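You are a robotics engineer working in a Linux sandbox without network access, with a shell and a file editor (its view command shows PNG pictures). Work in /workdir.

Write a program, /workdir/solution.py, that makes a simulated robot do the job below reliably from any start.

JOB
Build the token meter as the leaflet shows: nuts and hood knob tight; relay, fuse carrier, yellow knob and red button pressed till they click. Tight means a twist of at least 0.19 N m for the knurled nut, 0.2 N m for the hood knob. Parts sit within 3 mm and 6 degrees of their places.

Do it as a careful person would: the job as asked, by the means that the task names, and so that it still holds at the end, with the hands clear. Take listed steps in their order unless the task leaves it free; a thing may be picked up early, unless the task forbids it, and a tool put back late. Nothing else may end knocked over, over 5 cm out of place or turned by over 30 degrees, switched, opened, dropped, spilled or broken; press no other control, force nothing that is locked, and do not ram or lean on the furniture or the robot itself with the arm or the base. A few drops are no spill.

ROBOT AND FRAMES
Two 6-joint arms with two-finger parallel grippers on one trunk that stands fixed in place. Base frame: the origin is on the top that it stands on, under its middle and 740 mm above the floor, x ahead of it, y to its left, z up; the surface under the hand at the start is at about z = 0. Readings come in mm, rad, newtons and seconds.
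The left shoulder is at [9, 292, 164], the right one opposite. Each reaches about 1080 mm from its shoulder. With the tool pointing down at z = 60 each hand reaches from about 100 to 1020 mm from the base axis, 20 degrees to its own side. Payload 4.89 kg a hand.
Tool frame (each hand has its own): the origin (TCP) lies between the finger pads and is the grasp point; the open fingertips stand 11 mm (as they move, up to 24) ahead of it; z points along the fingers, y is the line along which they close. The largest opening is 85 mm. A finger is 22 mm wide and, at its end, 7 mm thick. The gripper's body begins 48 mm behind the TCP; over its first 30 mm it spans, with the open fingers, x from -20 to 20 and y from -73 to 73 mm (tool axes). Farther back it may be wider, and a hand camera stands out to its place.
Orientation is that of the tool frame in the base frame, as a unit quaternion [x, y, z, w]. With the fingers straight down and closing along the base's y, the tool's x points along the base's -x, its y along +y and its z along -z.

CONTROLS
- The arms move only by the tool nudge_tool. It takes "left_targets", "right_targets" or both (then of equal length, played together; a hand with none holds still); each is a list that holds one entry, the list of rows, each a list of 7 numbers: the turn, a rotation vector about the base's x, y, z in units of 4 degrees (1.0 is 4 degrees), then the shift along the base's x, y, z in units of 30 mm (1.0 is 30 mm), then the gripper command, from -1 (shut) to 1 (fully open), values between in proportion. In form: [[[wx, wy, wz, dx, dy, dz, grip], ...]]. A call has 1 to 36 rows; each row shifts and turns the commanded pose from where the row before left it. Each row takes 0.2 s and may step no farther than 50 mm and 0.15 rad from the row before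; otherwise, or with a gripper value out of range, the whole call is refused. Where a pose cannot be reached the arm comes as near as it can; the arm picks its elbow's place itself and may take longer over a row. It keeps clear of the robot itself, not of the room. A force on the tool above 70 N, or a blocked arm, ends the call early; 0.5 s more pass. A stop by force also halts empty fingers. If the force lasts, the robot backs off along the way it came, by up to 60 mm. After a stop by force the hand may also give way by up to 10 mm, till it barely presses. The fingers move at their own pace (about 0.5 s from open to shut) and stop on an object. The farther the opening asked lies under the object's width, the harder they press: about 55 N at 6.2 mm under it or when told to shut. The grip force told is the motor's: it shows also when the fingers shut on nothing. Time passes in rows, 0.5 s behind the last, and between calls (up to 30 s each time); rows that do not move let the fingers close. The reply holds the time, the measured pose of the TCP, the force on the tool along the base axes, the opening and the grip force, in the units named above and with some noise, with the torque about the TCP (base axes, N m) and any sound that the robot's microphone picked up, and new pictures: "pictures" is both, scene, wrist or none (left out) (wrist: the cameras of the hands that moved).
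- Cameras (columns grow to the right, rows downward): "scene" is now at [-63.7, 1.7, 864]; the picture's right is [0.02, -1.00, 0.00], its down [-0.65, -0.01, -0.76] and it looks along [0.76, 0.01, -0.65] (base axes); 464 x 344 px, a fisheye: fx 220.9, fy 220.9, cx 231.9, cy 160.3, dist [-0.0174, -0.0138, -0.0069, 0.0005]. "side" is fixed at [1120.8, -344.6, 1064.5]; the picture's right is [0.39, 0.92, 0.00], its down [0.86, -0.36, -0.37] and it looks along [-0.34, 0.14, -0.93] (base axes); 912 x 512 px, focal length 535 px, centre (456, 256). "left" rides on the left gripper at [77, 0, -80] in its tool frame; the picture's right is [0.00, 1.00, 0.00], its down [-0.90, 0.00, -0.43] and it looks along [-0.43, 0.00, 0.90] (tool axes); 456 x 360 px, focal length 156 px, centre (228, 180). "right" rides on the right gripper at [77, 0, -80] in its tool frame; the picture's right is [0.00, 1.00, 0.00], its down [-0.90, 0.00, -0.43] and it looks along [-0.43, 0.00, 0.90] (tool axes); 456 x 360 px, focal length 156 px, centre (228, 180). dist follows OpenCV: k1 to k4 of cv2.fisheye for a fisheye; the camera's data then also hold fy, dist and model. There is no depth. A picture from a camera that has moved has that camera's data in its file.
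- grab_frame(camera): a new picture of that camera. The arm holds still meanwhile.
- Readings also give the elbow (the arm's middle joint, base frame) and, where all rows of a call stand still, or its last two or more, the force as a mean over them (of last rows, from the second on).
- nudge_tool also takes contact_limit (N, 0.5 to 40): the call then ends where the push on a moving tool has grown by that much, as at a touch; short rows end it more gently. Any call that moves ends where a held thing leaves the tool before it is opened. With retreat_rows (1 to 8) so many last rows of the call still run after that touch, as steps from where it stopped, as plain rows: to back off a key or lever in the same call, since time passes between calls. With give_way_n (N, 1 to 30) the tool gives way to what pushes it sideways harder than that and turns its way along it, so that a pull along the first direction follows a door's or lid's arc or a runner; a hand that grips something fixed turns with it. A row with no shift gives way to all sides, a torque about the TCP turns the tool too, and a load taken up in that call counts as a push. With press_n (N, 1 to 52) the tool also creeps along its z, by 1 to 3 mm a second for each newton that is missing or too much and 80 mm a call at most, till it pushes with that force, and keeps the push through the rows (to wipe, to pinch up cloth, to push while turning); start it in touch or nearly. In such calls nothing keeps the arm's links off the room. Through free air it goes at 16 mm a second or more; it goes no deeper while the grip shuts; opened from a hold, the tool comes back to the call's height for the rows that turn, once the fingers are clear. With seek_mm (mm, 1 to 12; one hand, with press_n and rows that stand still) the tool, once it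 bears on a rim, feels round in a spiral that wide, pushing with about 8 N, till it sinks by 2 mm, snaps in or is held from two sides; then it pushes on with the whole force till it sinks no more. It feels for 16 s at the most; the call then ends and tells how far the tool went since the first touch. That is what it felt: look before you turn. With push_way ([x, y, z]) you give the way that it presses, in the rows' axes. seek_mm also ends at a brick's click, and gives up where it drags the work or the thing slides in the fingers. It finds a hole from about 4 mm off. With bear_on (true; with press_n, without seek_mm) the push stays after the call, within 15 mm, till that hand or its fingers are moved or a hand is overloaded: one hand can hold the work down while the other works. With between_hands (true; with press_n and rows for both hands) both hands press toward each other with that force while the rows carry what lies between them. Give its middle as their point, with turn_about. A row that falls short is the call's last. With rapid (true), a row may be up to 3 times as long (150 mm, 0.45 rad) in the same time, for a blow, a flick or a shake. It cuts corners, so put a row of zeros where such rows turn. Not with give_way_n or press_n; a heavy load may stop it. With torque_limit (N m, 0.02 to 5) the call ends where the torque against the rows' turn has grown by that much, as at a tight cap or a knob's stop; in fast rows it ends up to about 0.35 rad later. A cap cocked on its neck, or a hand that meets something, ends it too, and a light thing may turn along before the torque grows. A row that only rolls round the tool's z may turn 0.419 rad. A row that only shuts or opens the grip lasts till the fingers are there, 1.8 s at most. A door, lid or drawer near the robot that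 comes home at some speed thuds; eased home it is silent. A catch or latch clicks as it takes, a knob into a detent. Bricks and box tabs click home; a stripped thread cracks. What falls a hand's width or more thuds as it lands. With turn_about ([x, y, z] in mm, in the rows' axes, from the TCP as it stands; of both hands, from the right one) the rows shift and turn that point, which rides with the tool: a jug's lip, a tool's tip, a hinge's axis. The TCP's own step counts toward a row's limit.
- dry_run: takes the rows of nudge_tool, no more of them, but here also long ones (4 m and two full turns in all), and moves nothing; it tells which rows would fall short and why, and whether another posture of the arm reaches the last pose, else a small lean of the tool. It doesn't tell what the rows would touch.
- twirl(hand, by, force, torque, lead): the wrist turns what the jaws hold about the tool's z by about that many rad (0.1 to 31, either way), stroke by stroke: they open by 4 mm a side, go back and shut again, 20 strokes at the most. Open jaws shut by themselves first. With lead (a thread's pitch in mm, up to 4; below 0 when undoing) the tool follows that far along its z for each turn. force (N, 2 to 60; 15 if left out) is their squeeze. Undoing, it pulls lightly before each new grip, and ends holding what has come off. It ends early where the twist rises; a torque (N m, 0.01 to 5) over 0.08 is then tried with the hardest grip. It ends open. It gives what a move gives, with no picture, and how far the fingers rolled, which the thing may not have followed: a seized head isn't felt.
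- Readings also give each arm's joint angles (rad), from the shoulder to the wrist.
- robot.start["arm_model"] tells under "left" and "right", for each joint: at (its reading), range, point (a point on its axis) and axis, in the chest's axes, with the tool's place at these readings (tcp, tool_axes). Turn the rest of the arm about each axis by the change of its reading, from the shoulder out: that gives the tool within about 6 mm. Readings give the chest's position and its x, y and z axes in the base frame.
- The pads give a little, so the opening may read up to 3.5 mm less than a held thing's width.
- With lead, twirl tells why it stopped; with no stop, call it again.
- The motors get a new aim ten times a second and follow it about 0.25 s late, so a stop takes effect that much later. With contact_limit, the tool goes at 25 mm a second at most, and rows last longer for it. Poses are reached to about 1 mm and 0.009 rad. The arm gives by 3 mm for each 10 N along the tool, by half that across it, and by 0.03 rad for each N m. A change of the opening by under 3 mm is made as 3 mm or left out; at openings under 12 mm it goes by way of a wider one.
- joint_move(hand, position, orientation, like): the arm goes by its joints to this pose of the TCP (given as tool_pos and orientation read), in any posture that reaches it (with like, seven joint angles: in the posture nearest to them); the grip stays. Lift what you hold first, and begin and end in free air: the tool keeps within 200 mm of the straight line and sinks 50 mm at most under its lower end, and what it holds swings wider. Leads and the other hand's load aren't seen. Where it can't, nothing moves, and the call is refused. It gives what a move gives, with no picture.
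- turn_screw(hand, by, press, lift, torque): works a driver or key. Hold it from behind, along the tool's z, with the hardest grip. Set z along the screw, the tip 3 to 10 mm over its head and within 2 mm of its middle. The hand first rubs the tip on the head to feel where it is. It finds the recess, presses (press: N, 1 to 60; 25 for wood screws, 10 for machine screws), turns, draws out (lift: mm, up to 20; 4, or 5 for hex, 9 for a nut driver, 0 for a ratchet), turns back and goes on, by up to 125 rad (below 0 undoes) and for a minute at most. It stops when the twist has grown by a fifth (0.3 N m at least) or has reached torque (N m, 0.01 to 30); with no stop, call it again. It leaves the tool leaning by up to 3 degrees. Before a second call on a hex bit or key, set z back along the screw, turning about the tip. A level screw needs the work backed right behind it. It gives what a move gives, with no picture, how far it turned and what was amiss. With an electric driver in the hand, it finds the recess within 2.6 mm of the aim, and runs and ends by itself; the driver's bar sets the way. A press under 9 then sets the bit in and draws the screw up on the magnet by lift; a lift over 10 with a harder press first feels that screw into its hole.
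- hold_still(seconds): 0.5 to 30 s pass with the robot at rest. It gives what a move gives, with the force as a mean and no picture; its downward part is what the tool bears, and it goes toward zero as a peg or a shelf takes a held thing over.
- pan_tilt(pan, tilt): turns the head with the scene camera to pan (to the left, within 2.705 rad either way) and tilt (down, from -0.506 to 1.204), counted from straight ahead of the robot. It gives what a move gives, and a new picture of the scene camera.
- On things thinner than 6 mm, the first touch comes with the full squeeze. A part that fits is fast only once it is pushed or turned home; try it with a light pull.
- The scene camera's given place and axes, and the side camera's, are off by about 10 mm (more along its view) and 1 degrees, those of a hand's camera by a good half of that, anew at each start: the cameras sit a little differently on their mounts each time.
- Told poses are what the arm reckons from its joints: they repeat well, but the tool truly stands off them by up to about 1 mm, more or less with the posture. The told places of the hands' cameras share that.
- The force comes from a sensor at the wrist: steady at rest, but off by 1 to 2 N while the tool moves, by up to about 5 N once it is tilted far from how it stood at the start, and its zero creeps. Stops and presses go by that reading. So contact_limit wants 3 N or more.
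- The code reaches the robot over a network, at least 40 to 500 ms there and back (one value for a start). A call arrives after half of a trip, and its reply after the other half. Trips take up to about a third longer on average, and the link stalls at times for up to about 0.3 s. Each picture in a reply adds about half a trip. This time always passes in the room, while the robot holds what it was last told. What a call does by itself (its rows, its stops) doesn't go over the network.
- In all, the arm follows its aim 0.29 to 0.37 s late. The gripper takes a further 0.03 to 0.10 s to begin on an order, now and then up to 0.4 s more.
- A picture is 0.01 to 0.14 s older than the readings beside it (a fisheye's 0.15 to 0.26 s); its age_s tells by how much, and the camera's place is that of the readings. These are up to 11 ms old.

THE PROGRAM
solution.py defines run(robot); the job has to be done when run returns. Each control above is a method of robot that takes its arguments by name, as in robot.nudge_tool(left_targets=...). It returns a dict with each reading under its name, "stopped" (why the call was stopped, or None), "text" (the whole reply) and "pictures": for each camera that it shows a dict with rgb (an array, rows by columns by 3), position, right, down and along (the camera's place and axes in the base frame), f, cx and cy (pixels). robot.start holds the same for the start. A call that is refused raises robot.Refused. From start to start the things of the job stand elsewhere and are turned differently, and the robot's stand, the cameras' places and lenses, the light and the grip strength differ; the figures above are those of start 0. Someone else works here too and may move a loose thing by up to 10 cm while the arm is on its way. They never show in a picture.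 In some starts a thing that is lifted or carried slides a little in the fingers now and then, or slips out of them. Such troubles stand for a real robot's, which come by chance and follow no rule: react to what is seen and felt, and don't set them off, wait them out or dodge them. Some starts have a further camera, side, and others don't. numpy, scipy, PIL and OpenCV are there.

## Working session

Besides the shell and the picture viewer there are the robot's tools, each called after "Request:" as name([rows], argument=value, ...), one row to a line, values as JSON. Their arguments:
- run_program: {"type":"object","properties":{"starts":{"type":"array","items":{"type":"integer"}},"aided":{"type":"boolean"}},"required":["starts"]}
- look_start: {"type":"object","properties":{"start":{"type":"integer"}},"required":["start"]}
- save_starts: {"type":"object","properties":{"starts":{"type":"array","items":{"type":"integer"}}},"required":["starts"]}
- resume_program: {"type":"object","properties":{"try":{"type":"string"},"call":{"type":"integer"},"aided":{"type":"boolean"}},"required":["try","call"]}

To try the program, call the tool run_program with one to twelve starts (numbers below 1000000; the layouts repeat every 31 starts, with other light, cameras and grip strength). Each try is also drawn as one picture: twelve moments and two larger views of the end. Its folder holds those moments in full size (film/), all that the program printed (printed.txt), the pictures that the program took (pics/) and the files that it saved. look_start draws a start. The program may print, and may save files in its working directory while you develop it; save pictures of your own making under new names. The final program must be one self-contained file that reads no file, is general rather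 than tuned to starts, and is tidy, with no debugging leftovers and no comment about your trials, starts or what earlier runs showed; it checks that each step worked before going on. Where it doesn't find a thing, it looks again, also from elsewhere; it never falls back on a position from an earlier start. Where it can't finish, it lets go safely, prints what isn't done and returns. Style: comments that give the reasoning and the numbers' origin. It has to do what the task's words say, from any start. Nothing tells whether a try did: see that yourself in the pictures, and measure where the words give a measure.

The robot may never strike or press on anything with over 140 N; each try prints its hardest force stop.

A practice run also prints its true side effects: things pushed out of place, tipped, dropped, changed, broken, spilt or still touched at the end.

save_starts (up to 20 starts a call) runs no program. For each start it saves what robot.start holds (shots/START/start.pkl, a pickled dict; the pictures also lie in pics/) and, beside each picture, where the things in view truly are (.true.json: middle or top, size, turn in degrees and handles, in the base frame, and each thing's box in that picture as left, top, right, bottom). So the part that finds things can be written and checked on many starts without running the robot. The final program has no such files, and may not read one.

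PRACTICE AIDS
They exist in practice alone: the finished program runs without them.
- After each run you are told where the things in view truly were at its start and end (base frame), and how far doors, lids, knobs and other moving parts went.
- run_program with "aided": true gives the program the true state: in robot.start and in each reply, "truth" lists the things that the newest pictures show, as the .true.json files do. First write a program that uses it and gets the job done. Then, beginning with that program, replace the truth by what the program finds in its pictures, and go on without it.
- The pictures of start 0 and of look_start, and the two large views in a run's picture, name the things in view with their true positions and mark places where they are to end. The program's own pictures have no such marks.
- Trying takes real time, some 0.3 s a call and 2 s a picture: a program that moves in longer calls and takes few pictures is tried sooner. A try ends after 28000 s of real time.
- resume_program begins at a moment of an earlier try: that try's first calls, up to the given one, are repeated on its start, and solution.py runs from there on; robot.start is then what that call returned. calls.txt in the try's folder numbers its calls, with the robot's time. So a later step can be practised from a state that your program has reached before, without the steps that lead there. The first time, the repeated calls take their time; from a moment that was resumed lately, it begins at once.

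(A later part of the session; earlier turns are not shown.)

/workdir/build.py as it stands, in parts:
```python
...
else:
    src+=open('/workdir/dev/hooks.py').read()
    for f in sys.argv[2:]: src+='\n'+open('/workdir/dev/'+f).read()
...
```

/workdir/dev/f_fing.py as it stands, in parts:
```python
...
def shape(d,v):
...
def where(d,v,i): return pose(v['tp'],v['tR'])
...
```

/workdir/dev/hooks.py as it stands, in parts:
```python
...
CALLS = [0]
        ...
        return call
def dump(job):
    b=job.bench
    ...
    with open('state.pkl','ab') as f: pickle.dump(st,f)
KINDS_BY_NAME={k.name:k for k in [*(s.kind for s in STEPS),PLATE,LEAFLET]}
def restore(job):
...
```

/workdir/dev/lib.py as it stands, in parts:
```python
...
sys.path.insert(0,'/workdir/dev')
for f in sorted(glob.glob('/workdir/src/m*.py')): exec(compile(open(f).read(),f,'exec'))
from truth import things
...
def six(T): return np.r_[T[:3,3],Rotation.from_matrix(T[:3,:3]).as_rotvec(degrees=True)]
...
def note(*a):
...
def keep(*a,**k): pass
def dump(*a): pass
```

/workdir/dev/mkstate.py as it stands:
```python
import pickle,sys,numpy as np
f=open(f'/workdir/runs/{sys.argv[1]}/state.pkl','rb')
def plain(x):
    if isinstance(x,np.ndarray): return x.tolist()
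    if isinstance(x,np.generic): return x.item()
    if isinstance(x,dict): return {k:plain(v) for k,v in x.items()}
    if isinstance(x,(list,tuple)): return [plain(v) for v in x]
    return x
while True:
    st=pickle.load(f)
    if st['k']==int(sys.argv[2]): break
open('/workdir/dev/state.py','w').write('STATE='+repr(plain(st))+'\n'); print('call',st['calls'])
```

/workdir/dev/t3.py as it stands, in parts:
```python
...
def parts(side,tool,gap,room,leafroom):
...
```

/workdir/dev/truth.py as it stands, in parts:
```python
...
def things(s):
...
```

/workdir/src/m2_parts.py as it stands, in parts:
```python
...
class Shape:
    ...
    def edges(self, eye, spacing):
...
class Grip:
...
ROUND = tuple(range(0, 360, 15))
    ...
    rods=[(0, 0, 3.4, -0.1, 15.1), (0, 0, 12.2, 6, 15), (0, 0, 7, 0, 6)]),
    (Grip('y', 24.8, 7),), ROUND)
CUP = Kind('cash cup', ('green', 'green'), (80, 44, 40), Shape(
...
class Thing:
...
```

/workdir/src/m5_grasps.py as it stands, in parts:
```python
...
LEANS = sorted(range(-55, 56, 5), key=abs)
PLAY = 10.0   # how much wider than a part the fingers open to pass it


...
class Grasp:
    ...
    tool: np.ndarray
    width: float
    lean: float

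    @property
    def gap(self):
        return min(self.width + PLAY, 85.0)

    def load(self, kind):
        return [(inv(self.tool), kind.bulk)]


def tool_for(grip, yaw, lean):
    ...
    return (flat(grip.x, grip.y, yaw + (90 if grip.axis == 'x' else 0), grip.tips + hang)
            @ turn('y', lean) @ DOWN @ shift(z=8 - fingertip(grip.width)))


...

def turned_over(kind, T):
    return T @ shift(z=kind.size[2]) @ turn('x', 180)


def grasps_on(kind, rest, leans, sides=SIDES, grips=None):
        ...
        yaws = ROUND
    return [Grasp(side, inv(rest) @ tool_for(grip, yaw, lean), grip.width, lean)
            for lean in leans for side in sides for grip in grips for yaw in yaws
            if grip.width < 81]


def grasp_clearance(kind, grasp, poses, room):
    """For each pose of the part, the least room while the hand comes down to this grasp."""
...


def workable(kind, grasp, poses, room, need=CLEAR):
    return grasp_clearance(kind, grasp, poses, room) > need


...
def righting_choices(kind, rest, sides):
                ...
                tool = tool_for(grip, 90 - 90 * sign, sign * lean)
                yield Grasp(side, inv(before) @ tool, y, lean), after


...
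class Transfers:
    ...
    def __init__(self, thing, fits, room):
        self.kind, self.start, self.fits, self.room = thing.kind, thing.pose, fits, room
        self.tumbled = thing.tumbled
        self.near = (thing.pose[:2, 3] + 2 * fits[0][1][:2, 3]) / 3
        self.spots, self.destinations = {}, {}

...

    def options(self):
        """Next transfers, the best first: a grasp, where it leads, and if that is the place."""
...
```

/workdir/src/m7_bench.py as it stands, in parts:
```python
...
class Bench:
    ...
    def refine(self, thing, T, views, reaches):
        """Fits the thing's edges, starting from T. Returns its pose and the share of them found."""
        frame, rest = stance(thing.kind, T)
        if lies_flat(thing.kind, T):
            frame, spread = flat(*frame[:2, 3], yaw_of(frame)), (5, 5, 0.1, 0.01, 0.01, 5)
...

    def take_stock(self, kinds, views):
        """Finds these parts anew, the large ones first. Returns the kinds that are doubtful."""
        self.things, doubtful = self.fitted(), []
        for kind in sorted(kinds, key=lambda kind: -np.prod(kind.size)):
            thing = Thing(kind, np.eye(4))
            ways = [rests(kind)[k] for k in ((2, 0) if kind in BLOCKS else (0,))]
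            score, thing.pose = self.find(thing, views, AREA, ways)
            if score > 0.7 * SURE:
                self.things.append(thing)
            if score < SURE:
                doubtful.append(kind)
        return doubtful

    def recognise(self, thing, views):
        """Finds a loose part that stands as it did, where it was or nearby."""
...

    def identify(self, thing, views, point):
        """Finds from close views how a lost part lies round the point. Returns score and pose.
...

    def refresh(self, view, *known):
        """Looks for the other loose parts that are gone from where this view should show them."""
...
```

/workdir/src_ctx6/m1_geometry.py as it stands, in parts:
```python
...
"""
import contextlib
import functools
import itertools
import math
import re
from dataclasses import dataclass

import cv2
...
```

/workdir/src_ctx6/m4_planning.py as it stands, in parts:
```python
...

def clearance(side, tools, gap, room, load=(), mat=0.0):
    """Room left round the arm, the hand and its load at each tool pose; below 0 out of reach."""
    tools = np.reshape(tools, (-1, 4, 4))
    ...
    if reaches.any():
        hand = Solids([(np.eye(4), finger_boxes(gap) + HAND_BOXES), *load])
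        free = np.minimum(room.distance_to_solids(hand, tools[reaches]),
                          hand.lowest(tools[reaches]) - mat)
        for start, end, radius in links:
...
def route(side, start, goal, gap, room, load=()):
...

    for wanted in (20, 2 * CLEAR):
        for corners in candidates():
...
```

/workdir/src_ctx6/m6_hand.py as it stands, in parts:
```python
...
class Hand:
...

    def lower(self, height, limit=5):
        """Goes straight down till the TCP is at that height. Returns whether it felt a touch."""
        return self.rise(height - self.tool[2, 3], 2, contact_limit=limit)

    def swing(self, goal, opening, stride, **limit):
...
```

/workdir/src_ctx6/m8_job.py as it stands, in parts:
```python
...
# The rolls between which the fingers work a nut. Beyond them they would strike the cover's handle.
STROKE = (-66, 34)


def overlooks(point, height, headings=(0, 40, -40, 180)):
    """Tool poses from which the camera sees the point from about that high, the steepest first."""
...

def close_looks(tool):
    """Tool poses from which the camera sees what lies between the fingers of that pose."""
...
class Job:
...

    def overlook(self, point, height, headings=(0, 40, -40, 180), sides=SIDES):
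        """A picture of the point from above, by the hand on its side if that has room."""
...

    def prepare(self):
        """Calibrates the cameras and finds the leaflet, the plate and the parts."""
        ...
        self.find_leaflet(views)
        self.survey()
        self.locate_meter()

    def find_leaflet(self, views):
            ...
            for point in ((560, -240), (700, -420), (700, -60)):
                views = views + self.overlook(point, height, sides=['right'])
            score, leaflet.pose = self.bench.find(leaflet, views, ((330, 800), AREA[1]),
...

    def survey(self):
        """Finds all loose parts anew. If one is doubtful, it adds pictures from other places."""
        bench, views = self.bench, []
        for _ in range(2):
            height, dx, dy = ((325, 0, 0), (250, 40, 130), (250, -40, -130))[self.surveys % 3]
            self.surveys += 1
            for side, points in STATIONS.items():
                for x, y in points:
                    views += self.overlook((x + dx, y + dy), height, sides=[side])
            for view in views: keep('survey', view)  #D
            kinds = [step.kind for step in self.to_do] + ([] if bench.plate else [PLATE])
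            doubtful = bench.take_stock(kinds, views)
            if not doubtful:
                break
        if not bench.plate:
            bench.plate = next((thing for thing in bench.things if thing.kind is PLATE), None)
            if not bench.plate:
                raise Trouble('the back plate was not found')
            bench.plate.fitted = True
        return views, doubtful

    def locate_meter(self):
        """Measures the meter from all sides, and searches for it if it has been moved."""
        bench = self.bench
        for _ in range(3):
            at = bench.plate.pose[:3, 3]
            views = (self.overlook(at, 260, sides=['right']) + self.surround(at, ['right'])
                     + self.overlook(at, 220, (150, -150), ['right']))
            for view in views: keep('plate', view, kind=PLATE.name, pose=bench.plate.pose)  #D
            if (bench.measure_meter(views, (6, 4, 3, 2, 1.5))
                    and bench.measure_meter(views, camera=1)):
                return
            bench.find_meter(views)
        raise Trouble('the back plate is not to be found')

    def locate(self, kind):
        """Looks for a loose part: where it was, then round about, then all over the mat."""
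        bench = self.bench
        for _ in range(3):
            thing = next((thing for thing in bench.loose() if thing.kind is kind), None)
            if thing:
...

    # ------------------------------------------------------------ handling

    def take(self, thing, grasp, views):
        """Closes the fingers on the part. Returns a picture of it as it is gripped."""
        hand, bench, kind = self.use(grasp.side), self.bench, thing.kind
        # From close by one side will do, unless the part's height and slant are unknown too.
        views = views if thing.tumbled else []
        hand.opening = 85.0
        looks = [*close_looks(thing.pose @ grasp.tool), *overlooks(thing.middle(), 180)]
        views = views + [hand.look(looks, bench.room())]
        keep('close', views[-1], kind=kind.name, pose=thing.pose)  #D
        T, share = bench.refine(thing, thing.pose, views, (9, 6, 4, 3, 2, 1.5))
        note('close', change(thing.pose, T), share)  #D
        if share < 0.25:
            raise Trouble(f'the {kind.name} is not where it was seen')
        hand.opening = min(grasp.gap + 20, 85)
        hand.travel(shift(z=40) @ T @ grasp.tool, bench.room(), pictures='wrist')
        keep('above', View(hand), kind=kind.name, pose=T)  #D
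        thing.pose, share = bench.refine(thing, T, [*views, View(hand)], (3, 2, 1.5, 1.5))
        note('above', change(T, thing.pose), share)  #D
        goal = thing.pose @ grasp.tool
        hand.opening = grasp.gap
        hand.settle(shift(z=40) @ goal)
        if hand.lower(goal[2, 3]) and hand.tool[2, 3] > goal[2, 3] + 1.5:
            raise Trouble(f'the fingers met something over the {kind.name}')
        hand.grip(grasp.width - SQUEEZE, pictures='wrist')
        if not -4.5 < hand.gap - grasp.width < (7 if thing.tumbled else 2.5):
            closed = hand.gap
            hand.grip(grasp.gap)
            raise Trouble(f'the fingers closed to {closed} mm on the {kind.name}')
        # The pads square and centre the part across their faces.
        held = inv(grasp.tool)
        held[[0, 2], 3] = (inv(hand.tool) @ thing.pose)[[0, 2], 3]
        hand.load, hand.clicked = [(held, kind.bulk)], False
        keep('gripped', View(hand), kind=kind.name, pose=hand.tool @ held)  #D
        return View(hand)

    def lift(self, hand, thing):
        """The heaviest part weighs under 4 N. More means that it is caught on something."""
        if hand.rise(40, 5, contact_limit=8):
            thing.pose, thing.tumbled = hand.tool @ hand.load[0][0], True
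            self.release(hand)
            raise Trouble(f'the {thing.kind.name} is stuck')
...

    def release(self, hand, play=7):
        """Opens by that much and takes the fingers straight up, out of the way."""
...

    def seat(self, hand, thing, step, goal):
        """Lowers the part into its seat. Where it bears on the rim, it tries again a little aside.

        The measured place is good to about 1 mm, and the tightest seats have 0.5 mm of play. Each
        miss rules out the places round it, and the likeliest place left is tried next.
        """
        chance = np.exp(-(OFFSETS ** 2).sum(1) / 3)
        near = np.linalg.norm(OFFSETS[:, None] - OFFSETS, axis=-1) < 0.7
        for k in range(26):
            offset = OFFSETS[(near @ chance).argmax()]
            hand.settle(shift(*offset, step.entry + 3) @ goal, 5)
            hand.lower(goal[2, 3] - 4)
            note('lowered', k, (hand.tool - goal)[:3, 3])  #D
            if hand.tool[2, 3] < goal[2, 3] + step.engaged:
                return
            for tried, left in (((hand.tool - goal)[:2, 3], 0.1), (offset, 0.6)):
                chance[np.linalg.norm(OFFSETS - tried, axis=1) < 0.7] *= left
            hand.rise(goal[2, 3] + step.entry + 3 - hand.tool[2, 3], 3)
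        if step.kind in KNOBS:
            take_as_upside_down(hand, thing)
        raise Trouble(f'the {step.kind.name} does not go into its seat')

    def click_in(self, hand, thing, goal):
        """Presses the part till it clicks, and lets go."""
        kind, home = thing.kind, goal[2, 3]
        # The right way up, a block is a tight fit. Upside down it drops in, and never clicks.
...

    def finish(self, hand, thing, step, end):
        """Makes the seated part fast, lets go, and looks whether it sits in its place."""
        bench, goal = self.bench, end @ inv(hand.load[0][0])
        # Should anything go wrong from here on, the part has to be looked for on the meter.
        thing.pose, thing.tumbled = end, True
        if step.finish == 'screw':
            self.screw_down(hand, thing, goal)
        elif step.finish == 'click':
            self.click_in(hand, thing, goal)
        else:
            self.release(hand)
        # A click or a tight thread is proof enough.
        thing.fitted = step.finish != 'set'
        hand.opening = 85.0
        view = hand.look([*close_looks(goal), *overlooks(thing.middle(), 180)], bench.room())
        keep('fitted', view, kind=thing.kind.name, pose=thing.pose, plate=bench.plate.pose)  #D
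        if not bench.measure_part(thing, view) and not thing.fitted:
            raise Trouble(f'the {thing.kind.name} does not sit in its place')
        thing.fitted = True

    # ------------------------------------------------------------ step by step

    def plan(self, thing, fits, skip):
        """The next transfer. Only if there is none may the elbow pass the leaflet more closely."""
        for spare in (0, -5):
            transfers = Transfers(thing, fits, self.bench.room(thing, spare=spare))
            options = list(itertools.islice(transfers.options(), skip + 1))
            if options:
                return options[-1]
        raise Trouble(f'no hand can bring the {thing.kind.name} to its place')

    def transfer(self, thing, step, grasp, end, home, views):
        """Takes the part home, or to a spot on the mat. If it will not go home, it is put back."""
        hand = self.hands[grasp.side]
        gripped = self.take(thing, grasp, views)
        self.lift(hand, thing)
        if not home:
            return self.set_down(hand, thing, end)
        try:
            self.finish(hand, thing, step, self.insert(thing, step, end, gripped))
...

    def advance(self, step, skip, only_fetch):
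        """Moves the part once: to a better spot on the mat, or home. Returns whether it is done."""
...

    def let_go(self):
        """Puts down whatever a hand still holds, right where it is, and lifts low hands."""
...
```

View /workdir/pics/m.png

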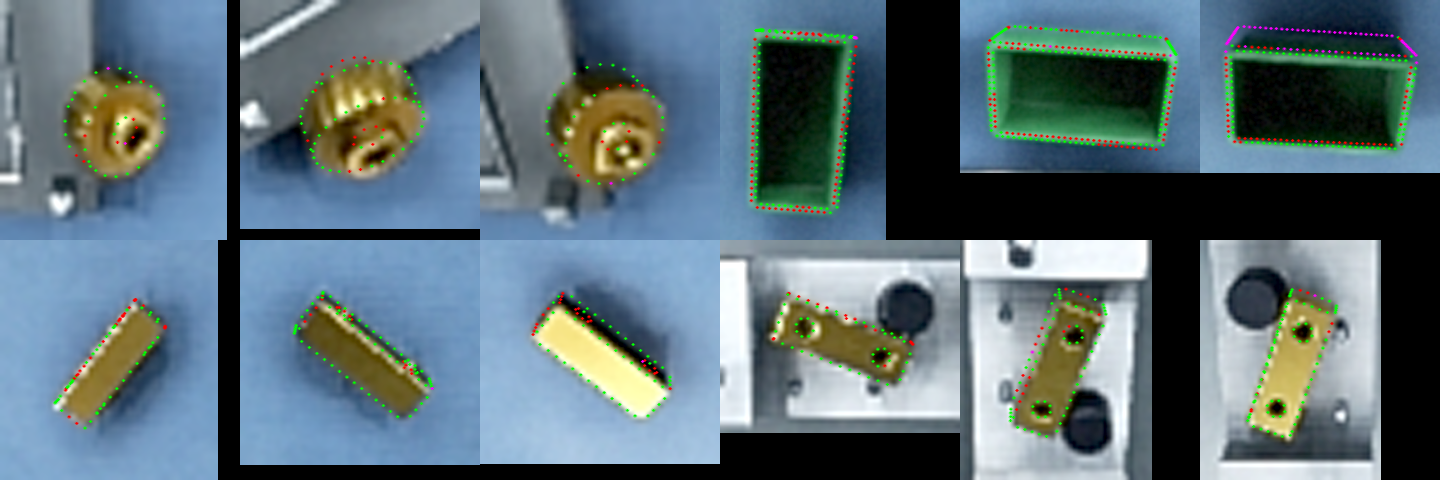

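```bash
cd /workdir && cat > dev/ed.py <<'E'
def sub(f,a,b):
    f='/workdir/'+f; s=open(f).read(); assert s.count(a)==1,(f,a,s.count(a)); open(f,'w').write(s.replace(a,b))
def between(f,a,b,new):
    f='/workdir/'+f; s=open(f).read(); i=s.index(a); j=s.index(b,i) if b else len(s); open(f,'w').write(s[:i]+new+s[j:])
M1,M2,M3,M4,M5,M6,M6A,M7,M8=['src/'+n+'.py' for n in 'm1_geometry m2_parts m3_edges m4_planning m5_grasps m6_hand m6a_colour m7_bench m8_job'.split()]
E
cd dev && python3 - <<'E'
from ed import *
between(M7,'    def identify(','    def refresh','''    def judge(self, thing, T, search):
        """Like match, but it tells one way up from another, whose outline may be much the same.

        Edges count against a pose if they cross what should be plain faces. So does reaching
        into the mat, while lying flat on it is a little likelier than any slant.
        """
        kind, views = thing.kind, search.views
        score, T = self.match(thing, self.refine(thing, T, views, (7, 5, 3))[0], search)
        stray, own = sum(view.stray_edges(kind.shape, T, self.screens(view, thing, T))
                         for view in views)
        sunk = max(-1.5 - apply(T, kind.shape.edges(np.zeros(3), 2)[0])[:, 2].min(), 0)
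        DETAIL.append((score - stray / (own + 20) - 0.05 * sunk + 0.04 * lies_flat(kind, T), T, score, stray / (own + 20), search.contrast(T)[0], sunk))  #D
        return score - stray / (own + 20) - 0.05 * sunk + 0.04 * lies_flat(kind, T), T

    def identify(self, thing, views, point):
        """Finds from close views how a lost part lies round the point. Returns score and pose."""
        kind, search, starts = thing.kind, self.search(thing, views), []
        rough = sorted(search.free_poses(point), key=lambda match: -match[0])
        for T in [T for contrast, T in rough[:30] if contrast > rough[0][0] - 0.15]:
            frame, rest = stance(kind, unrolled(kind, T))
            starts.append(T)
            if frame[2, 3] < 7 and frame[2, 2] > 0.9:
                starts.append(flat(*apply(T, (0, 0, kind.size[2] / 2))[:2], yaw_of(frame)) @ rest)
        score, T = max((self.judge(thing, unrolled(kind, T), search) for T in starts),
                       key=lambda match: match[0])
        # Where the two ends look alike, the part is taken to point as it did.
        if kind in (*BLOCKS, MAGNET, RAIL) and T[:3, 2] @ thing.pose[:3, 2] < 0:
            T = turned_over(kind, T)
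        note('identify', kind.name, score, six(stance(kind, unrolled(kind, T))[0]), stance(kind, unrolled(kind, T))[1][2, :3])  #D
        return score, unrolled(kind, T)

''')
sub(M7,'''        frame, rest = stance(thing.kind, T)
        if lies_flat''','''        frame, rest = stance(thing.kind, T)
        if lies_flat''')
sub(M5,'''def turned_over(kind, T):''','''def unrolled(kind, T):
    """Any roll about its axis will do for a round part. With this one, its y axis lies level."""
    if kind.turns != ROUND or abs(T[2, 2]) > 0.99:
        return T
    return T @ turn('z', math.degrees(math.atan2(-T[2, 1], -T[2, 0])))


def turned_over(kind, T):''')
sub(M2,"""    (Grip('y', 24.8, 7),), ROUND)""","""    (Grip('y', 24.8, 7),), ROUND, [box(0, 0, 24.8, 24.8, 6, 15), box(0, 0, 14, 14, 0, 6)])""")

# ---- planning
sub(M4,'''def clearance(side, tools, gap, room, load=(), mat=0.0):
    """Room left round the arm, the hand and its load at each tool pose; below 0 out of reach."""''','''def clearance(side, tools, gap, room, load=(), grasping=False):
    """Room left round the arm, the hand and its load at each tool pose; below 0 out of reach.

    Only for grasping may the fingertips come down to the mat or have something between them.
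    """''')
sub(M4,'''        hand = Solids([(np.eye(4), finger_boxes(gap) + HAND_BOXES), *load])
        free = np.minimum(room.distance_to_solids(hand, tools[reaches]),
                          hand.lowest(tools[reaches]) - mat)''','''        between = [] if grasping else [box(0, 0, 16, gap, -47, fingertip(gap) - 3)]
        hand = Solids([(np.eye(4), finger_boxes(gap) + between + HAND_BOXES), *load])
        free = np.minimum(room.distance_to_solids(hand, tools[reaches]),
                          hand.lowest(tools[reaches]) + 20 * grasping)''')
sub(M4,"for wanted in (20, 2 * CLEAR):","for wanted in (20, 2 * CLEAR, 0.2):")

sub(M5,'''    width: float
    lean: float

    @property
    def gap(self):
        return min(self.width + PLAY, 85.0)

    def load(self, kind):
        return [(inv(self.tool), kind.bulk)]
''','''    width: float
    play: float = 10.0   # how much wider the fingers open to pass the part

    @property
    def gap(self):
        return min(self.width + self.play, 85.0)
''')
sub(M5,'''PLAY = 10.0   # how much wider than a part the fingers open to pass it
''','')
sub(M5,"grip.width, lean)\n            for lean","grip.width)\n            for lean")
sub(M5,"inv(before) @ tool, y, lean), after","inv(before) @ tool, y), after")
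between(M5,'def grasp_clearance','def workable','''def tight_grasps(kind, T, depth, play):
    """Every grasp of that depth on a part that may be slanted or hemmed in, the steepest first."""
    grasps, is_round = [], kind.turns == ROUND
    for rest, solid in itertools.product(rests(kind), kind.bulk[:1] if is_round else kind.bulk):
        if rest[2, :3] @ T[2, :3] > 0.5:
            low, high = np.sort(apply(rest, np.reshape(solid, (2, 3))), axis=0)
            middle, size = (low + high) / 2, high - low
            # A round part on its side has to be held below its axis.
            top = middle[2] + 2 if is_round and not rest[2, 2] else high[2]
            grips = [Grip('xy'[k], size[k], max(top - depth, 2),
                          *(middle + aside * size * (k, 1 - k, 0))[:2])
                     for aside in ((0,) if is_round else (0, -0.35, 0.35)) for k in (0, 1)]
            # A leaning pad reaches less far down the part.
            leans = [lean for lean in LEANS if lean % 15 == 0 and abs(lean) < 3 * depth]
            grasps += [dataclasses.replace(grasp, play=play)
                       for grasp in grasps_on(kind, rest, leans, grips=grips)]
    downward = {grasp: np.abs(T[2, :3] @ grasp.tool[:3, :3]) for grasp in grasps}
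    return sorted((grasp for grasp, (_, y, z) in downward.items() if y < 0.6 < z),
                  key=lambda grasp: -downward[grasp][2].round(2))


def landings(kind, grasp):
    """The rests in which a grasp can set the part down: pads upright, and 55 degrees of lean."""
    return [rest for rest in rests(kind) for _, y, z in [rest[2, :3] @ grasp.tool[:3, :3]]
            if abs(y) < 0.01 and z < -0.57]


def way_up(tools):
    """The direction that leads most steeply up along the faces of the pads."""
    across = tools[..., :3, 1]
    return unit((0, 0, 1) - across[..., 2:] * across)


def grasp_clearance(kind, grasp, poses, room):
    """For each pose of the part, the least room while the hand comes down to it and closes."""
    hand = Solids([(np.eye(4), finger_boxes(grasp.gap) + HAND_BOXES)])
    passes = (kind.turns == ROUND or
              Solids([(np.eye(4), kind.bulk)]).distance_to_solids(hand, grasp.tool[None])[0] > 0.5)
    tools = np.reshape(poses, (-1, 4, 4)) @ grasp.tool
    least = np.where(passes & (hand.lowest(tools) > 1), np.inf, -1)
    for height, gap in ((0, grasp.gap), (20, grasp.gap), (40, grasp.gap), (0, grasp.width)):
        left = least > 0
        if left.any():
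            there = tools[left]
            there[:, :3, 3] += height * way_up(there)
            least[left] = np.minimum(least[left], clearance(grasp.side, there, gap, room, (), True))
    return least


''')
sub(M5,"        self.tumbled = thing.tumbled\n","")
between(M5,'    def options(self)',None,'''    def first_stops(self, moves, *needs):
        """The moves that have the needed room, each with its spot; those with few stops first."""
        room_left = functools.cache(
            lambda grasp: grasp_clearance(self.kind, grasp, self.start, self.room)[0])
        for stops, need, (grasp, after) in itertools.product(range(3), needs, moves):
            if (stops or upright(after)) and room_left(grasp) > need:
                spot = self.destination(grasp, after, stops)
                if spot is not None:
                    yield grasp, spot, False

    def options(self):
        """Next transfers, the best first: a grasp, where it leads, and if that is the place."""
        kind, rest = self.kind, stance(self.kind, self.start)[1]
        if lies_flat(kind, self.start):
            for grasp, end in self.fits if upright(rest) else ():
                if workable(kind, grasp, self.start, self.room)[0]:
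                    yield grasp, end, True
            yield from self.first_stops(self.moves(rest, LEANS, SIDES), 3 * CLEAR, CLEAR)
            yield from self.first_stops(self.moves(rest, LEANS, SIDES), 0.5)
        # The less room there is, the less the fingers open and the shallower they hold.
        for depth, play, need in ((16, 10, 2), (16, 6, 1), (9, 8, 1), (9, 5, 0.3), (5, 5, 0.1)):
            moves = [(grasp, after) for grasp in tight_grasps(kind, self.start, depth, play)
                     for after in landings(kind, grasp)]
            yield from self.first_stops(moves, need)
''')
sub(M1,"import contextlib\nimport functools","import contextlib\nimport dataclasses\nimport functools")
sub(M1,"import re\nfrom dataclasses import dataclass\n","import re\n")
import re,glob
for f in glob.glob('/workdir/src/m*.py'):
    s=open(f).read(); open(f,'w').write(re.sub(r'^@dataclass',r'@dataclasses.dataclass',s,flags=re.M))

# ---- hand
sub(M6,'''    def lower(self, height, limit=5):
        """Goes straight down till the TCP is at that height. Returns whether it felt a touch."""
        return self.rise(height - self.tool[2, 3], 2, contact_limit=limit)
''','''    def lower(self, height, limit=5, way=np.array((0, 0, 1))):
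        """Goes down along the way till the TCP is at that height. Returns whether it touched."""
        step = way * (height - self.tool[2, 3]) / way[2]
        return self.move(shift(*step) @ self.aim, 2, contact_limit=limit)
''')

# ---- job
between(M8,'def overlooks','def close_looks','''def overlooks(point, heights, headings=(0, 40, -40, 180), leans=(0, 10, 20, 30, 40)):
    """Tool poses from which the camera sees the point from that high over it, clear of the pads."""
    for height, lean, heading in itertools.product(heights, leans, headings):
        back = height * math.tan(math.radians(7 + lean))
        yield (shift(*point) @ turn('z', heading) @ shift(-back, 0, height) @ turn('y', -lean)
               @ DOWN @ inv(CAMERA))


def nearest_first(point):
    return SIDES[::-1] if point[1] > 60 else SIDES


''')
between(M8,'    def overlook(self','    def prepare','''    def overlook(self, point, *poses, sides=None):
        """A picture of the point from the first of these overlooks for which a hand has room."""
        for side in sides or nearest_first(point):
            tools = np.array(list(overlooks(point, *poses)))
            tools = tools[clearance(side, tools, 85, self.bench.room()) > 4 * CLEAR]
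            if len(tools):
                hand = self.use(side)
                hand.opening = 85.0
                return [hand.look(tools, self.bench.room())]
        return []

    def surround(self, point, height, sides=None):
        """Pictures of the point from its left and its right."""
        return [view for way in (1, -1) for view in self.overlook(
            point[:2] - (0, 40 * way), [height], way * np.array((90, 60, 30, 0)), sides=sides)]

    def inspect(self, thing):
        """Close, slanting pictures of a part from as many sides as can be reached."""
        point, views = thing.middle(), []
        heights = (75 + max(thing.kind.size)) * np.array((1, 1.3, 1.7))
        for side in nearest_first(point):
            for heading in (0, 90, 180, -90) if len(views) < 3 else ():
                views += self.overlook(point, heights, heading + np.array((0, 30, -30)),
                                       (25, 40, 10), sides=[side])
        for view in views: keep('inspect', view, kind=thing.kind.name, pose=thing.pose)  #D
        return views

''')
sub(M8,"self.overlook(point, height, sides=['right'])","self.overlook(point, [height], sides=['right'])")
sub(M8,"        self.survey()\n        self.locate_meter()","        self.find_parts()\n        self.locate_meter()")
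between(M8,'    def survey(self)','    # ------------------------------------------------------------ handling','''    def survey(self):
        """Pictures of the whole mat, from other places than the last time."""
        height, dx, dy = ((325, 0, 0), (250, 40, 130), (250, -40, -130))[self.surveys % 3]
        self.surveys += 1
        views = [view for side, points in STATIONS.items() for x, y in points
                 for view in self.overlook((x + dx, y + dy), [height], sides=[side])]
        for view in views: keep('survey', view)  #D
        return views

    def find_parts(self):
        """Finds the plate and the parts. While one of them is doubtful, it adds more pictures."""
        bench, views = self.bench, []
        for _ in range(3):
            views += self.survey()
            if bench.take_stock([PLATE, *(step.kind for step in STEPS)], views):
                break
        bench.plate = next((thing for thing in bench.things if thing.kind is PLATE), None)
        if not bench.plate:
            raise Trouble('the back plate was not found')
        bench.plate.fitted, bench.plate.lost = True, False

    def locate_meter(self):
        """Measures the meter from all sides, and searches for it if it has been moved."""
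        bench = self.bench
        for _ in range(3):
            at = bench.plate.pose[:3, 3]
            views = (self.overlook(at, [260], sides=['right']) + self.surround(at, 200, ['right'])
                     + self.overlook(at, [220], (150, -150), sides=['right']))
            for view in views: keep('plate', view, kind=PLATE.name, pose=bench.plate.pose)  #D
            if (bench.measure_meter(views, (6, 4, 3, 2, 1.5))
                    and bench.measure_meter(views, camera=1)):
                return
            bench.find_meter(views)
        raise Trouble('the back plate is not to be found')

    def locate(self, kind):
        """Finds a loose part of that kind. Returns it and the pictures that show it."""
        bench = self.bench
        if not any(thing.kind is kind for thing in bench.loose()):
            bench.things.append(Thing(kind, bench.plate.pose, lost=True))
        thing = next(thing for thing in bench.loose() if thing.kind is kind)
        if not thing.lost:
            at = thing.pose[:3, 3]
            views = self.overlook(at[:2], [260])
            for view in views: keep('high', view, kind=kind.name, pose=thing.pose)  #D
            if views and (bench.recognise(thing, views)
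                          or bench.recognise(thing, views + self.surround(at, 200))):
                bench.refresh(views[0], thing)
                return thing, views
        return thing, self.hunt(thing)

    def hunt(self, thing):
        """Looks for a part that may lie any way up: round where it was, then all over the mat."""
        bench, was, at = self.bench, thing.pose, thing.middle()
        thing.lost, height = True, 200 + 0.6 * max(thing.kind.size)
        for area in (around(at, 250), AREA, AREA):
            views = (self.survey() if area is AREA
                     else self.overlook(at[:2], [height + 50]) + self.surround(at, height))
            for view in views: keep('around', view, kind=thing.kind.name, pose=thing.pose)  #D
            for point in itertools.islice(bench.traces(thing, views, area), 3) if views else ():
                thing.pose = shift(*(point - at)) @ was
                close = self.inspect(thing)
                note('trace', point, len(close)); dump(self, 'hunt', thing=bench.things.index(thing), point=point)  #D
                score, T = bench.identify(thing, close, point) if close else (0, was)
                if score > 1.2 * SURE:
                    thing.pose, thing.lost = T, False
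                    return close
            thing.pose = was
        raise Trouble(f'the {thing.kind.name} was not found')

''')
between(M8,'    def take(self','    def release','''    def take(self, thing, grasp, views):
        """Closes the fingers on the part. Returns a picture of it as it is gripped."""
        hand, bench, kind = self.use(grasp.side), self.bench, thing.kind
        # From close by one side will do, unless the part's height and slant are unknown too.
        on_mat = lies_flat(kind, thing.pose)
        views = [] if on_mat else list(views)
        hand.opening = 85.0
        looks = [*close_looks(thing.pose @ grasp.tool), *overlooks(thing.middle(), (170, 220))]
        views.append(hand.look(looks, bench.room()))
        keep('close', views[-1], kind=kind.name, pose=thing.pose)  #D
        T, share = bench.refine(thing, thing.pose, views, (9, 6, 4, 3, 2, 1.5) if on_mat else (3, 2))
        note('close', change(thing.pose, T), share)  #D
        if share < 0.25:
            raise Trouble(f'the {kind.name} is not where it was seen')
        way = way_up(T @ grasp.tool)
        above = shift(*(40 * way)) @ T @ grasp.tool
        # Wider fingers hide less of the part, but on the meter there is no room for them.
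        hand.grip(grasp.gap + 20 * on_mat)
        hand.travel(above, bench.room(), pictures='wrist')
        keep('above', View(hand), kind=kind.name, pose=T)  #D
        thing.pose, share = bench.refine(thing, T, [*views, View(hand)], (3, 2, 1.5, 1.5))
        note('above', change(T, thing.pose), share)  #D
        goal = thing.pose @ grasp.tool
        hand.opening = grasp.gap
        hand.settle(shift(*(40 * way)) @ goal)
        if hand.lower(goal[2, 3], 5, way) and hand.tool[2, 3] > goal[2, 3] + (1.5 if on_mat else 4):
            raise Trouble(f'the fingers met something over the {kind.name}')
        hand.grip(grasp.width - SQUEEZE, pictures='wrist')
        # The opening reads true to 0.4 mm; a round part may be gripped a little off its middle.
        closed, under = hand.gap, 0.4 + 0.03 * grasp.width
        if not (-under < closed - grasp.width < 2.5 if on_mat else abs(closed - grasp.width) < 5):
            hand.grip(grasp.gap)
            raise Trouble(f'the fingers closed to {closed} mm on the {kind.name}')
        # The pads square and centre the part across their faces.
        held = inv(grasp.tool)
        held[[0, 2], 3] = (inv(hand.tool) @ thing.pose)[[0, 2], 3]
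        hand.load, hand.clicked, thing.lost = [(held, kind.bulk)], False, not on_mat
        keep('gripped', View(hand), kind=kind.name, pose=hand.tool @ held)  #D
        return View(hand)

    def lift(self, hand, thing):
        """Lifts the part off the mat, or clear of the meter's rods."""
        T = hand.tool @ hand.load[0][0]
        height = 40 if lies_flat(thing.kind, thing.pose) else 92 - extent(thing.kind, T)[0][2]
        # The heaviest part weighs under 4 N. More means that it is caught on something.
        if hand.rise(max(height, 10), 5, contact_limit=8):
            thing.pose = hand.tool @ hand.load[0][0]
            self.release(hand)
            raise Trouble(f'the {thing.kind.name} is stuck')

    def set_down(self, hand, thing, spot):
        """Carries the part to that pose on the mat and lets go once it stands."""
        goal = spot @ inv(hand.load[0][0])
        hand.travel(shift(z=22) @ goal, self.bench.room(thing))
        hand.lower(goal[2, 3] - 10, 4)
        note('set down', hand.tool[2, 3] - goal[2, 3])  #D
        # If it touches too early or too late, it is not held as was thought.
        thing.pose, thing.lost = spot, thing.lost or abs(hand.tool[2, 3] - goal[2, 3]) > 2.5
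        self.release(hand)

''')
between(M8,'    def seat(self','    def click_in','''    def seat(self, hand, thing, step, goal):
        """Lowers the part into its seat. Where it bears on the rim, it tries again a little aside.

        The measured place is good to about 1 mm, and the tightest seats have 0.5 mm of play. Each
        miss rules out the places round it, and the likeliest place left is tried next. A touch
        below the rim means that the part has met the bevel round the seat.
        """
        chance, touches = np.exp(-(OFFSETS ** 2).sum(1) / 3), np.zeros((0, 3))
        near = np.linalg.norm(OFFSETS[:, None] - OFFSETS, axis=-1) < 0.7
        for k in range(12 if step.kind is HOOD else 30):
            dips = touches[:, 2].max(initial=0) - touches[:, 2]
            beside = np.linalg.norm(OFFSETS[:, None] - touches[:, :2], axis=-1) < 1.5
            offset = OFFSETS[(near @ (chance * (1 + 4 * beside[:, dips > 1.2].any(1)))).argmax()]
            hand.settle(shift(*offset, step.entry + 3) @ goal, 5)
            hand.lower(goal[2, 3] - 4)
            touches = np.vstack([touches, (hand.tool - goal)[:3, 3]])
            note('lowered', k, touches[-1])  #D
            if touches[-1, 2] < step.engaged:
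                return
            for tried, left in ((touches[-1, :2], 0.1), (offset, 0.6)):
                chance[np.linalg.norm(OFFSETS - tried, axis=1) < 0.7] *= left
            hand.rise(step.entry + 3 - touches[-1, 2], 3)
        raise Trouble(f'the {step.kind.name} does not go into its seat')

''')
between(M8,'    def finish(self','    # ------------------------------------------------------------ step by step','''    def finish(self, hand, thing, step, end):
        """Makes the seated part fast, lets go, and looks whether it sits in its place."""
        bench, goal = self.bench, end @ inv(hand.load[0][0])
        thing.pose = end
        if step.finish == 'screw':
            self.screw_down(hand, thing, goal)
        elif step.finish == 'click':
            self.click_in(hand, thing, goal)
        else:
            self.release(hand)
        # A click or a tight thread is proof enough.
        thing.fitted = step.finish != 'set'
        hand.opening = 85.0
        view = hand.look([*close_looks(goal), *overlooks(thing.middle(), (170, 220))], bench.room())
        keep('fitted', view, kind=thing.kind.name, pose=thing.pose, plate=bench.plate.pose)  #D
        if not bench.measure_part(thing, view) and not thing.fitted:
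            raise Trouble(f'the {thing.kind.name} does not sit in its place')
        thing.fitted = True

''')
between(M8,'    def plan(self','    def transfer','''    def plan(self, thing, fits, skip):
        """The next transfer, after skipping that many clearly different grasps.

        Only if there is none may the elbow pass the leaflet more closely.
        """
        for spare in (0, -5):
            options = []
            for option in Transfers(thing, fits, self.bench.room(thing, spare=spare)).options():
                if all(apart(option[0].tool, other[0].tool)[1] > 25 for other in options):
                    options.append(option)
                if len(options) > skip:
                    break
            if options:
                return options[-1]
        raise Trouble(f'no hand can bring the {thing.kind.name} to its place')

''')
between(M8,'    def advance(self','    def let_go','''    def advance(self, thing, views, step, skip, only_fetch):
        """Moves the part once: to a better spot on the mat, or home. Returns whether it is done."""
        bench = self.bench
        if step.kind is HOOD and lies_flat(HOOD, thing.pose):
            # Once in the hand, the hood hides the meter.
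            self.locate_meter()
        place = bench.base_of(step).pose @ step.place
        fits = list(fitting_choices(step.kind, place, bench.room(*bench.things)))
        if not fits:
            raise Trouble(f'no hand reaches the place of the {step.kind.name}')
        if step.finish != 'set' and is_seated(thing, step, place):
            note('SEATED', change(place, thing.pose))  #D
            grasp, end = fits[0]
            thing.pose = shift(z=(thing.pose - end)[2, 3]) @ end
            self.finish(self.take(thing, grasp, views).hand, thing, step, end)
            return True
        grasp, end, home = self.plan(thing, fits, skip)
        note('plan', thing.kind.name, grasp.side, round(math.degrees(math.acos(min(1, -(thing.pose @ grasp.tool)[2, 2])))), grasp.width, home, grasp.play, six(thing.pose), six(end))  #D
        if not (home and only_fetch):
            self.transfer(thing, step, grasp, end, home, views)
        return home

    def do(self, step, only_fetch=False):
        """Repeats till the part is home. After two failures in a row it tries another grasp."""
        in_a_row = 0
        for _ in range(30):
            thing = None
            try:
                if in_a_row and step.kind is not HOOD:
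                    self.locate_meter()
                thing, views = self.locate(step.kind)
                if self.advance(thing, views, step, in_a_row // 2, only_fetch):
                    return
                in_a_row = 0
            except Trouble as trouble:
                print(f'{step.kind.name}: {trouble}')
                note('TROUBLE', trouble)  #D
                for hand in self.hands.values():
                    if hand.load:
                        thing.pose = hand.tool @ hand.load[0][0]
                self.let_go()
                if thing and thing.fitted:
                    return
                if thing:
                    thing.lost = True
                in_a_row += 1
                if in_a_row == PATIENCE:
                    break
        raise Trouble(f'the {step.kind.name} could not be fitted')

''')
sub(M8,"STROKE = (-66, 34)\n","STROKE = (-66, 34)\nPATIENCE = 8     # failures in a row after which a part is given up\n")
sub(M8,'''        elif step.finish == 'click':
            self.click_in(hand, thing, goal)''','''        elif step.finish == 'click':
            try:
                self.click_in(hand, thing, goal)
            finally:
                thing.fitted = hand.clicked''')
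between(M7,'    def take_stock','    def recognise','''    def take_stock(self, kinds, views):
        """Finds these parts anew, the large ones first. Returns whether all are beyond doubt."""
        self.things = []
        for kind in sorted(kinds, key=lambda kind: -np.prod(kind.size)):
            thing = Thing(kind, np.eye(4))
            ways = [rests(kind)[k] for k in ((2, 0) if kind in BLOCKS else (0,))]
            score, thing.pose = self.find(thing, views, AREA, ways)
            if score > 0.7 * SURE:
                thing.lost = score < SURE
                self.things.append(thing)
        return sum(not thing.lost for thing in self.things) == len(kinds)

''')
between('dev/hooks.py','def dump(job)','KINDS_BY','''def dump(job,what='step',**more):
    b=job.bench
    st=dict(what=what,k=len(STEPS)-len(job.to_do),calls=CALLS[0],things=[(t.kind.name,t.pose,t.fitted,t.lost) for t in b.things],leaflet=b.leaflet.pose,hands={s:(h.mount,h.aim,h.opening) for s,h in job.hands.items()},truth=job.hands['right'].robot.truth,**more)
    with open('state.pkl','ab') as f: pickle.dump(st,f)
''')
sub('dev/lib.py','def dump(*a): pass','def dump(*a,**k): pass')
sub('dev/mkstate.py',"if st['k']==int(sys.argv[2]): break","if st['k']==int(sys.argv[2]) and st.get('what','step')=='step': break\nst.pop('truth',0)")
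E
cd /workdir && python3 build.py dev && cd dev && export OMP_NUM_THREADS=1 OPENBLAS_NUM_THREADS=1 && cat t2.py d1.py; python3 id1.py 0 1 4 5
```

```text
2039 lines
from lib import *
for s in range(int(sys.argv[1]),int(sys.argv[2])):
    W,plate,leaf=true_world(s); t0=time.time(); n=0; line=[]
    LF=Thing(LEAFLET,leaf).solids()+[(np.eye(4),FURNITURE)]
    for st in STEPS:
        th=[t for t in W if t.kind is st.kind and not t.fitted][0]
        if 'FLIP' in sys.argv and th.kind in (RELAY,FUSE): th.pose=flat(*th.pose[:2,3])@rests(th.kind)[1]
        fits=list(fitting_choices(st.kind,plate@st.place,Solids(LF)))
        room=Solids(LF+[(plate,PLATE.bulk)]+[(t.pose,t.kind.bulk) for t in W if t is not th])
        txt=''; p0=th.pose[:2,3]
        for k in range(5):
            try: g,end,fin=next(Transfers(th,fits,room).options())
            except (StopIteration,IndexError) as e: txt+=' FAIL'; break
            r=route(g.side,shift(z=40)@th.pose@g.tool,shift(z=95 if fin else 20)@end@g.tool,g.width,room,g.load(st.kind))
            txt+=f' {g.side[0]}{g.lean}'+('' if r else 'NOROUTE')+('' if fin else f'>{end[0,3]:.0f},{end[1,3]:.0f}'); th.pose=end
            n+=1
            if fin: break
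        th.pose=plate@st.place; th.fitted=True
        if txt.count('>')>(2 if th.kind in (RELAY,FUSE) else 1) or 'FAIL' in txt or 'NOROUTE' in txt or th.kind is HOOD: line.append(f'{st.kind.name[-6:]}({p0[0]:.0f},{p0[1]:.0f}){txt}')
    print(s,n,round(time.time()-t0),' | '.join(line),flush=True)
from surv import *
for s in map(int,sys.argv[1:]):
    H,V,W,plate,leaf=calibrated(s); W=W+[Thing(PLATE,plate)]; t0=time.time(); b=Bench(); L=Thing(LEAFLET,np.eye(4))
    sc,L.pose=b.find(L,[V[k] for k in ('leaf','startright','startleft','fingerL','R0')],((330,800),AREA[1]),[(np.eye(4),0)]); b.leaflet=L
    line=[f'{s} leaf {sc:.2f} {change(leaf,L.pose)[[0,1,5]]} t{time.time()-t0:.0f}']; t0=time.time()
    S=[]; f0=b.find
    def f(th,*a): r=f0(th,*a); S.append((th,r[0])); return r
    b.find=f; b.take_stock([st.kind for st in STEPS]+[PLATE],[V[k] for k in ['R0','R1','R2','R3','L0','L1']])
    for th,sc in S:
        kind,T=th.kind,th.pose; tr=min((t for t in W if t.kind is kind),key=lambda t:np.linalg.norm(t.middle()-th.middle()))
        a=(yaw_of(stance(kind,T)[0])-yaw_of(stance(kind,tr.pose)[0])+180)%360-180 if kind.turns!=ROUND else 0
        if kind.turns==(0,180): a=(a+90)%180-90
        d=np.linalg.norm(tr.middle()-th.middle()); bad=d>4.5 or 8<abs(a) or stance(kind,T)[1][2,2]!=stance(kind,tr.pose)[1][2,2]
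        line.append(f"{kind.name[:2]}{kind.name[-1]}{sc*100:.0f}"+(f' <<d{d:.0f} a{a:.0f}>>' if bad else ''))
    print(*line,round(time.time()-t0),flush=True)
020_start103 knurled nut 4 [array([840.14, -22.25,   7.75]), array([ 824.14, -190.25,    7.75]), array([668.14, 249.75,  87.75])] 0.7
   [840.14 -22.25   7.75] 1.81 5.9 s
     1.81 contrast 0.52 (0.00) share 0.80 stray 0.03 [836.1 -23.3   9.2] up [0.6 0.  0.8] 
     1.77 contrast 0.51 (0.00) share 0.75 stray 0.01 [836.2 -19.9  13.8] up [ 0.56  0.   -0.83] 
     1.70 contrast 0.52 (0.00) share 0.65 stray 0.00 [836.1 -22.1  14.3] up [ 0.27  0.   -0.96] 
     1.66 contrast 0.51 (0.00) share 0.72 stray 0.11 [836.3 -21.9   7.5] up [0. 0. 1.] flat
   [ 824.14 -190.25    7.75] 0.58 5.7 s
     0.58 contrast 0.10 (0.00) share 0.39 stray 0.01 [ 822.6 -193.    12.7] up [ 0.19  0.   -0.98] 
     0.54 contrast 0.10 (0.00) share 0.34 stray 0.00 [ 819.7 -196.2   10.1] up [0.24 0.   0.97] 
     0.52 contrast 0.07 (0.00) share 0.35 stray 0.03 [ 821.3 -189.2    7.5] up [0. 0. 1.] flat
     0.48 contrast 0.05 (0.00) share 0.38 stray 0.01 [ 830.2 -188.1   14.1] up [ 0.94  0.   -0.34] 
020_start106 cash cup 3 [array([ 813.66, -327.5 ,   14.  ]), array([ 765.66, -315.5 ,   22.  ]), array([ 777.66, -363.5 ,   30.  ])] 0.5
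   [ 813.66 -327.5    14.  ] 1.22 36.1 s
     1.22 contrast 0.51 (0.00) share 0.40 stray 0.23 [ 792.7 -332.2   19.9] up [0. 0. 1.] flat
     1.08 contrast 0.51 (0.00) share 0.48 stray 0.47 [ 791.8 -334.    21.8] up [-0.  1.  0.] flat
     1.08 contrast 0.48 (3.59) share 0.47 stray 0.18 [ 791.6 -332.1   16. ] up [ 0.02 -0.01  1.  ] 
     0.95 contrast 0.45 (4.00) share 0.62 stray 0.37 [ 791.7 -332.6   17.2] up [-0.01  1.   -0.02] 
   [ 765.66 -315.5    22.  ] 1.22 34.6 s
     1.22 contrast 0.51 (0.00) share 0.40 stray 0.23 [ 792.7 -332.2   19.9] up [0. 0. 1.] flat
     1.12 contrast 0.48 (2.75) share 0.48 stray 0.18 [ 791.8 -332.1   16.1] up [-0.   -0.01  1.  ] 
     1.08 contrast 0.51 (0.00) share 0.48 stray 0.47 [ 791.9 -334.    21.8] up [-0.  1.  0.] flat
     1.05 contrast 0.54 (0.00) share 0.47 stray 0.55 [ 791.5 -333.6   19.9] up [ 0. -0. -1.] flat
020_start106 timer board 3 [array([ 706.13, -413.98,   10.5 ]), array([ 742.13, -241.98,   90.5 ]), array([ 738.13, -149.98,   50.5 ])] 0.4
   [ 706.13 -413.98   10.5 ] 1.62 49.9 s
     1.62 contrast 0.48 (0.00) share 0.74 stray 0.12 [ 727.6 -415.9   12.8] up [-0. -0.  1.] flat
     1.05 contrast 0.44 (5.05) share 0.54 stray 0.13 [ 727.6 -417.6    9.9] up [ 0.01 -0.14  0.99] 
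     -0.10 contrast 0.28 (0.00) share 0.35 stray 1.06 [ 732.1 -418.8   13. ] up [ 0. -0. -1.] flat
     -0.14 contrast 0.30 (0.00) share 0.29 stray 1.07 [ 721.  -417.5   13. ] up [-0. -0. -1.] flat
   [ 742.13 -241.98   90.5 ] 0.67 39.5 s
     0.67 contrast 0.23 (0.00) share 0.28 stray 0.07 [ 774.3 -261.2  103.4] up [ 0.53 -0.66  0.54] 
     0.67 contrast 0.25 (0.00) share 0.27 stray 0.10 [ 771.9 -257.1  104.2] up [ 0.19 -0.95  0.25] 
     0.61 contrast 0.20 (0.00) share 0.28 stray 0.08 [ 760.5 -260.   101.6] up [-0.24  0.39  0.89] 
     0.60 contrast 0.20 (0.00) share 0.25 stray 0.04 [ 725.  -254.1  101.5] up [-0.45 -0.84 -0.31] 
020_start105 transformer 3 [array([ 796.22, -260.86,   44.  ]), array([748.22,   3.14,  68.  ]), array([764.22, -28.86, 100.  ])] 0.4
   [ 796.22 -260.86   44.  ] 1.42 18.6 s
     1.42 contrast 0.38 (0.00) share 0.70 stray 0.04 [ 799.8 -259.6   29. ] up [ 0.12 -0.29  0.95] 
     1.01 contrast 0.32 (0.00) share 0.45 stray 0.08 [ 797.7 -256.    27.6] up [ 0.29 -0.06  0.96] 
     0.83 contrast 0.29 (0.00) share 0.33 stray 0.09 [ 792.1 -260.5   26.5] up [-0.1   0.25  0.96] 
     0.80 contrast 0.26 (0.00) share 0.39 stray 0.10 [ 794.7 -266.9   24.9] up [-0.39 -0.12  0.91] 
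   [748.22   3.14  68.  ] 0.81 17.9 s
     0.81 contrast 0.27 (0.00) share 0.27 stray 0.00 [744.3  -6.4  83.4] up [ 0.8   0.41 -0.44] 
     0.74 contrast 0.24 (0.00) share 0.26 stray 0.00 [740.3   2.1  76.7] up [-0.41  0.79 -0.45] 
     0.73 contrast 0.29 (0.00) share 0.15 stray 0.00 [744.    2.6  83.7] up [-0.88 -0.06 -0.47] 
     0.71 contrast 0.25 (0.00) share 0.21 stray 0.00 [743.5  -5.9  80.1] up [-0.46  0.81 -0.37] 
```

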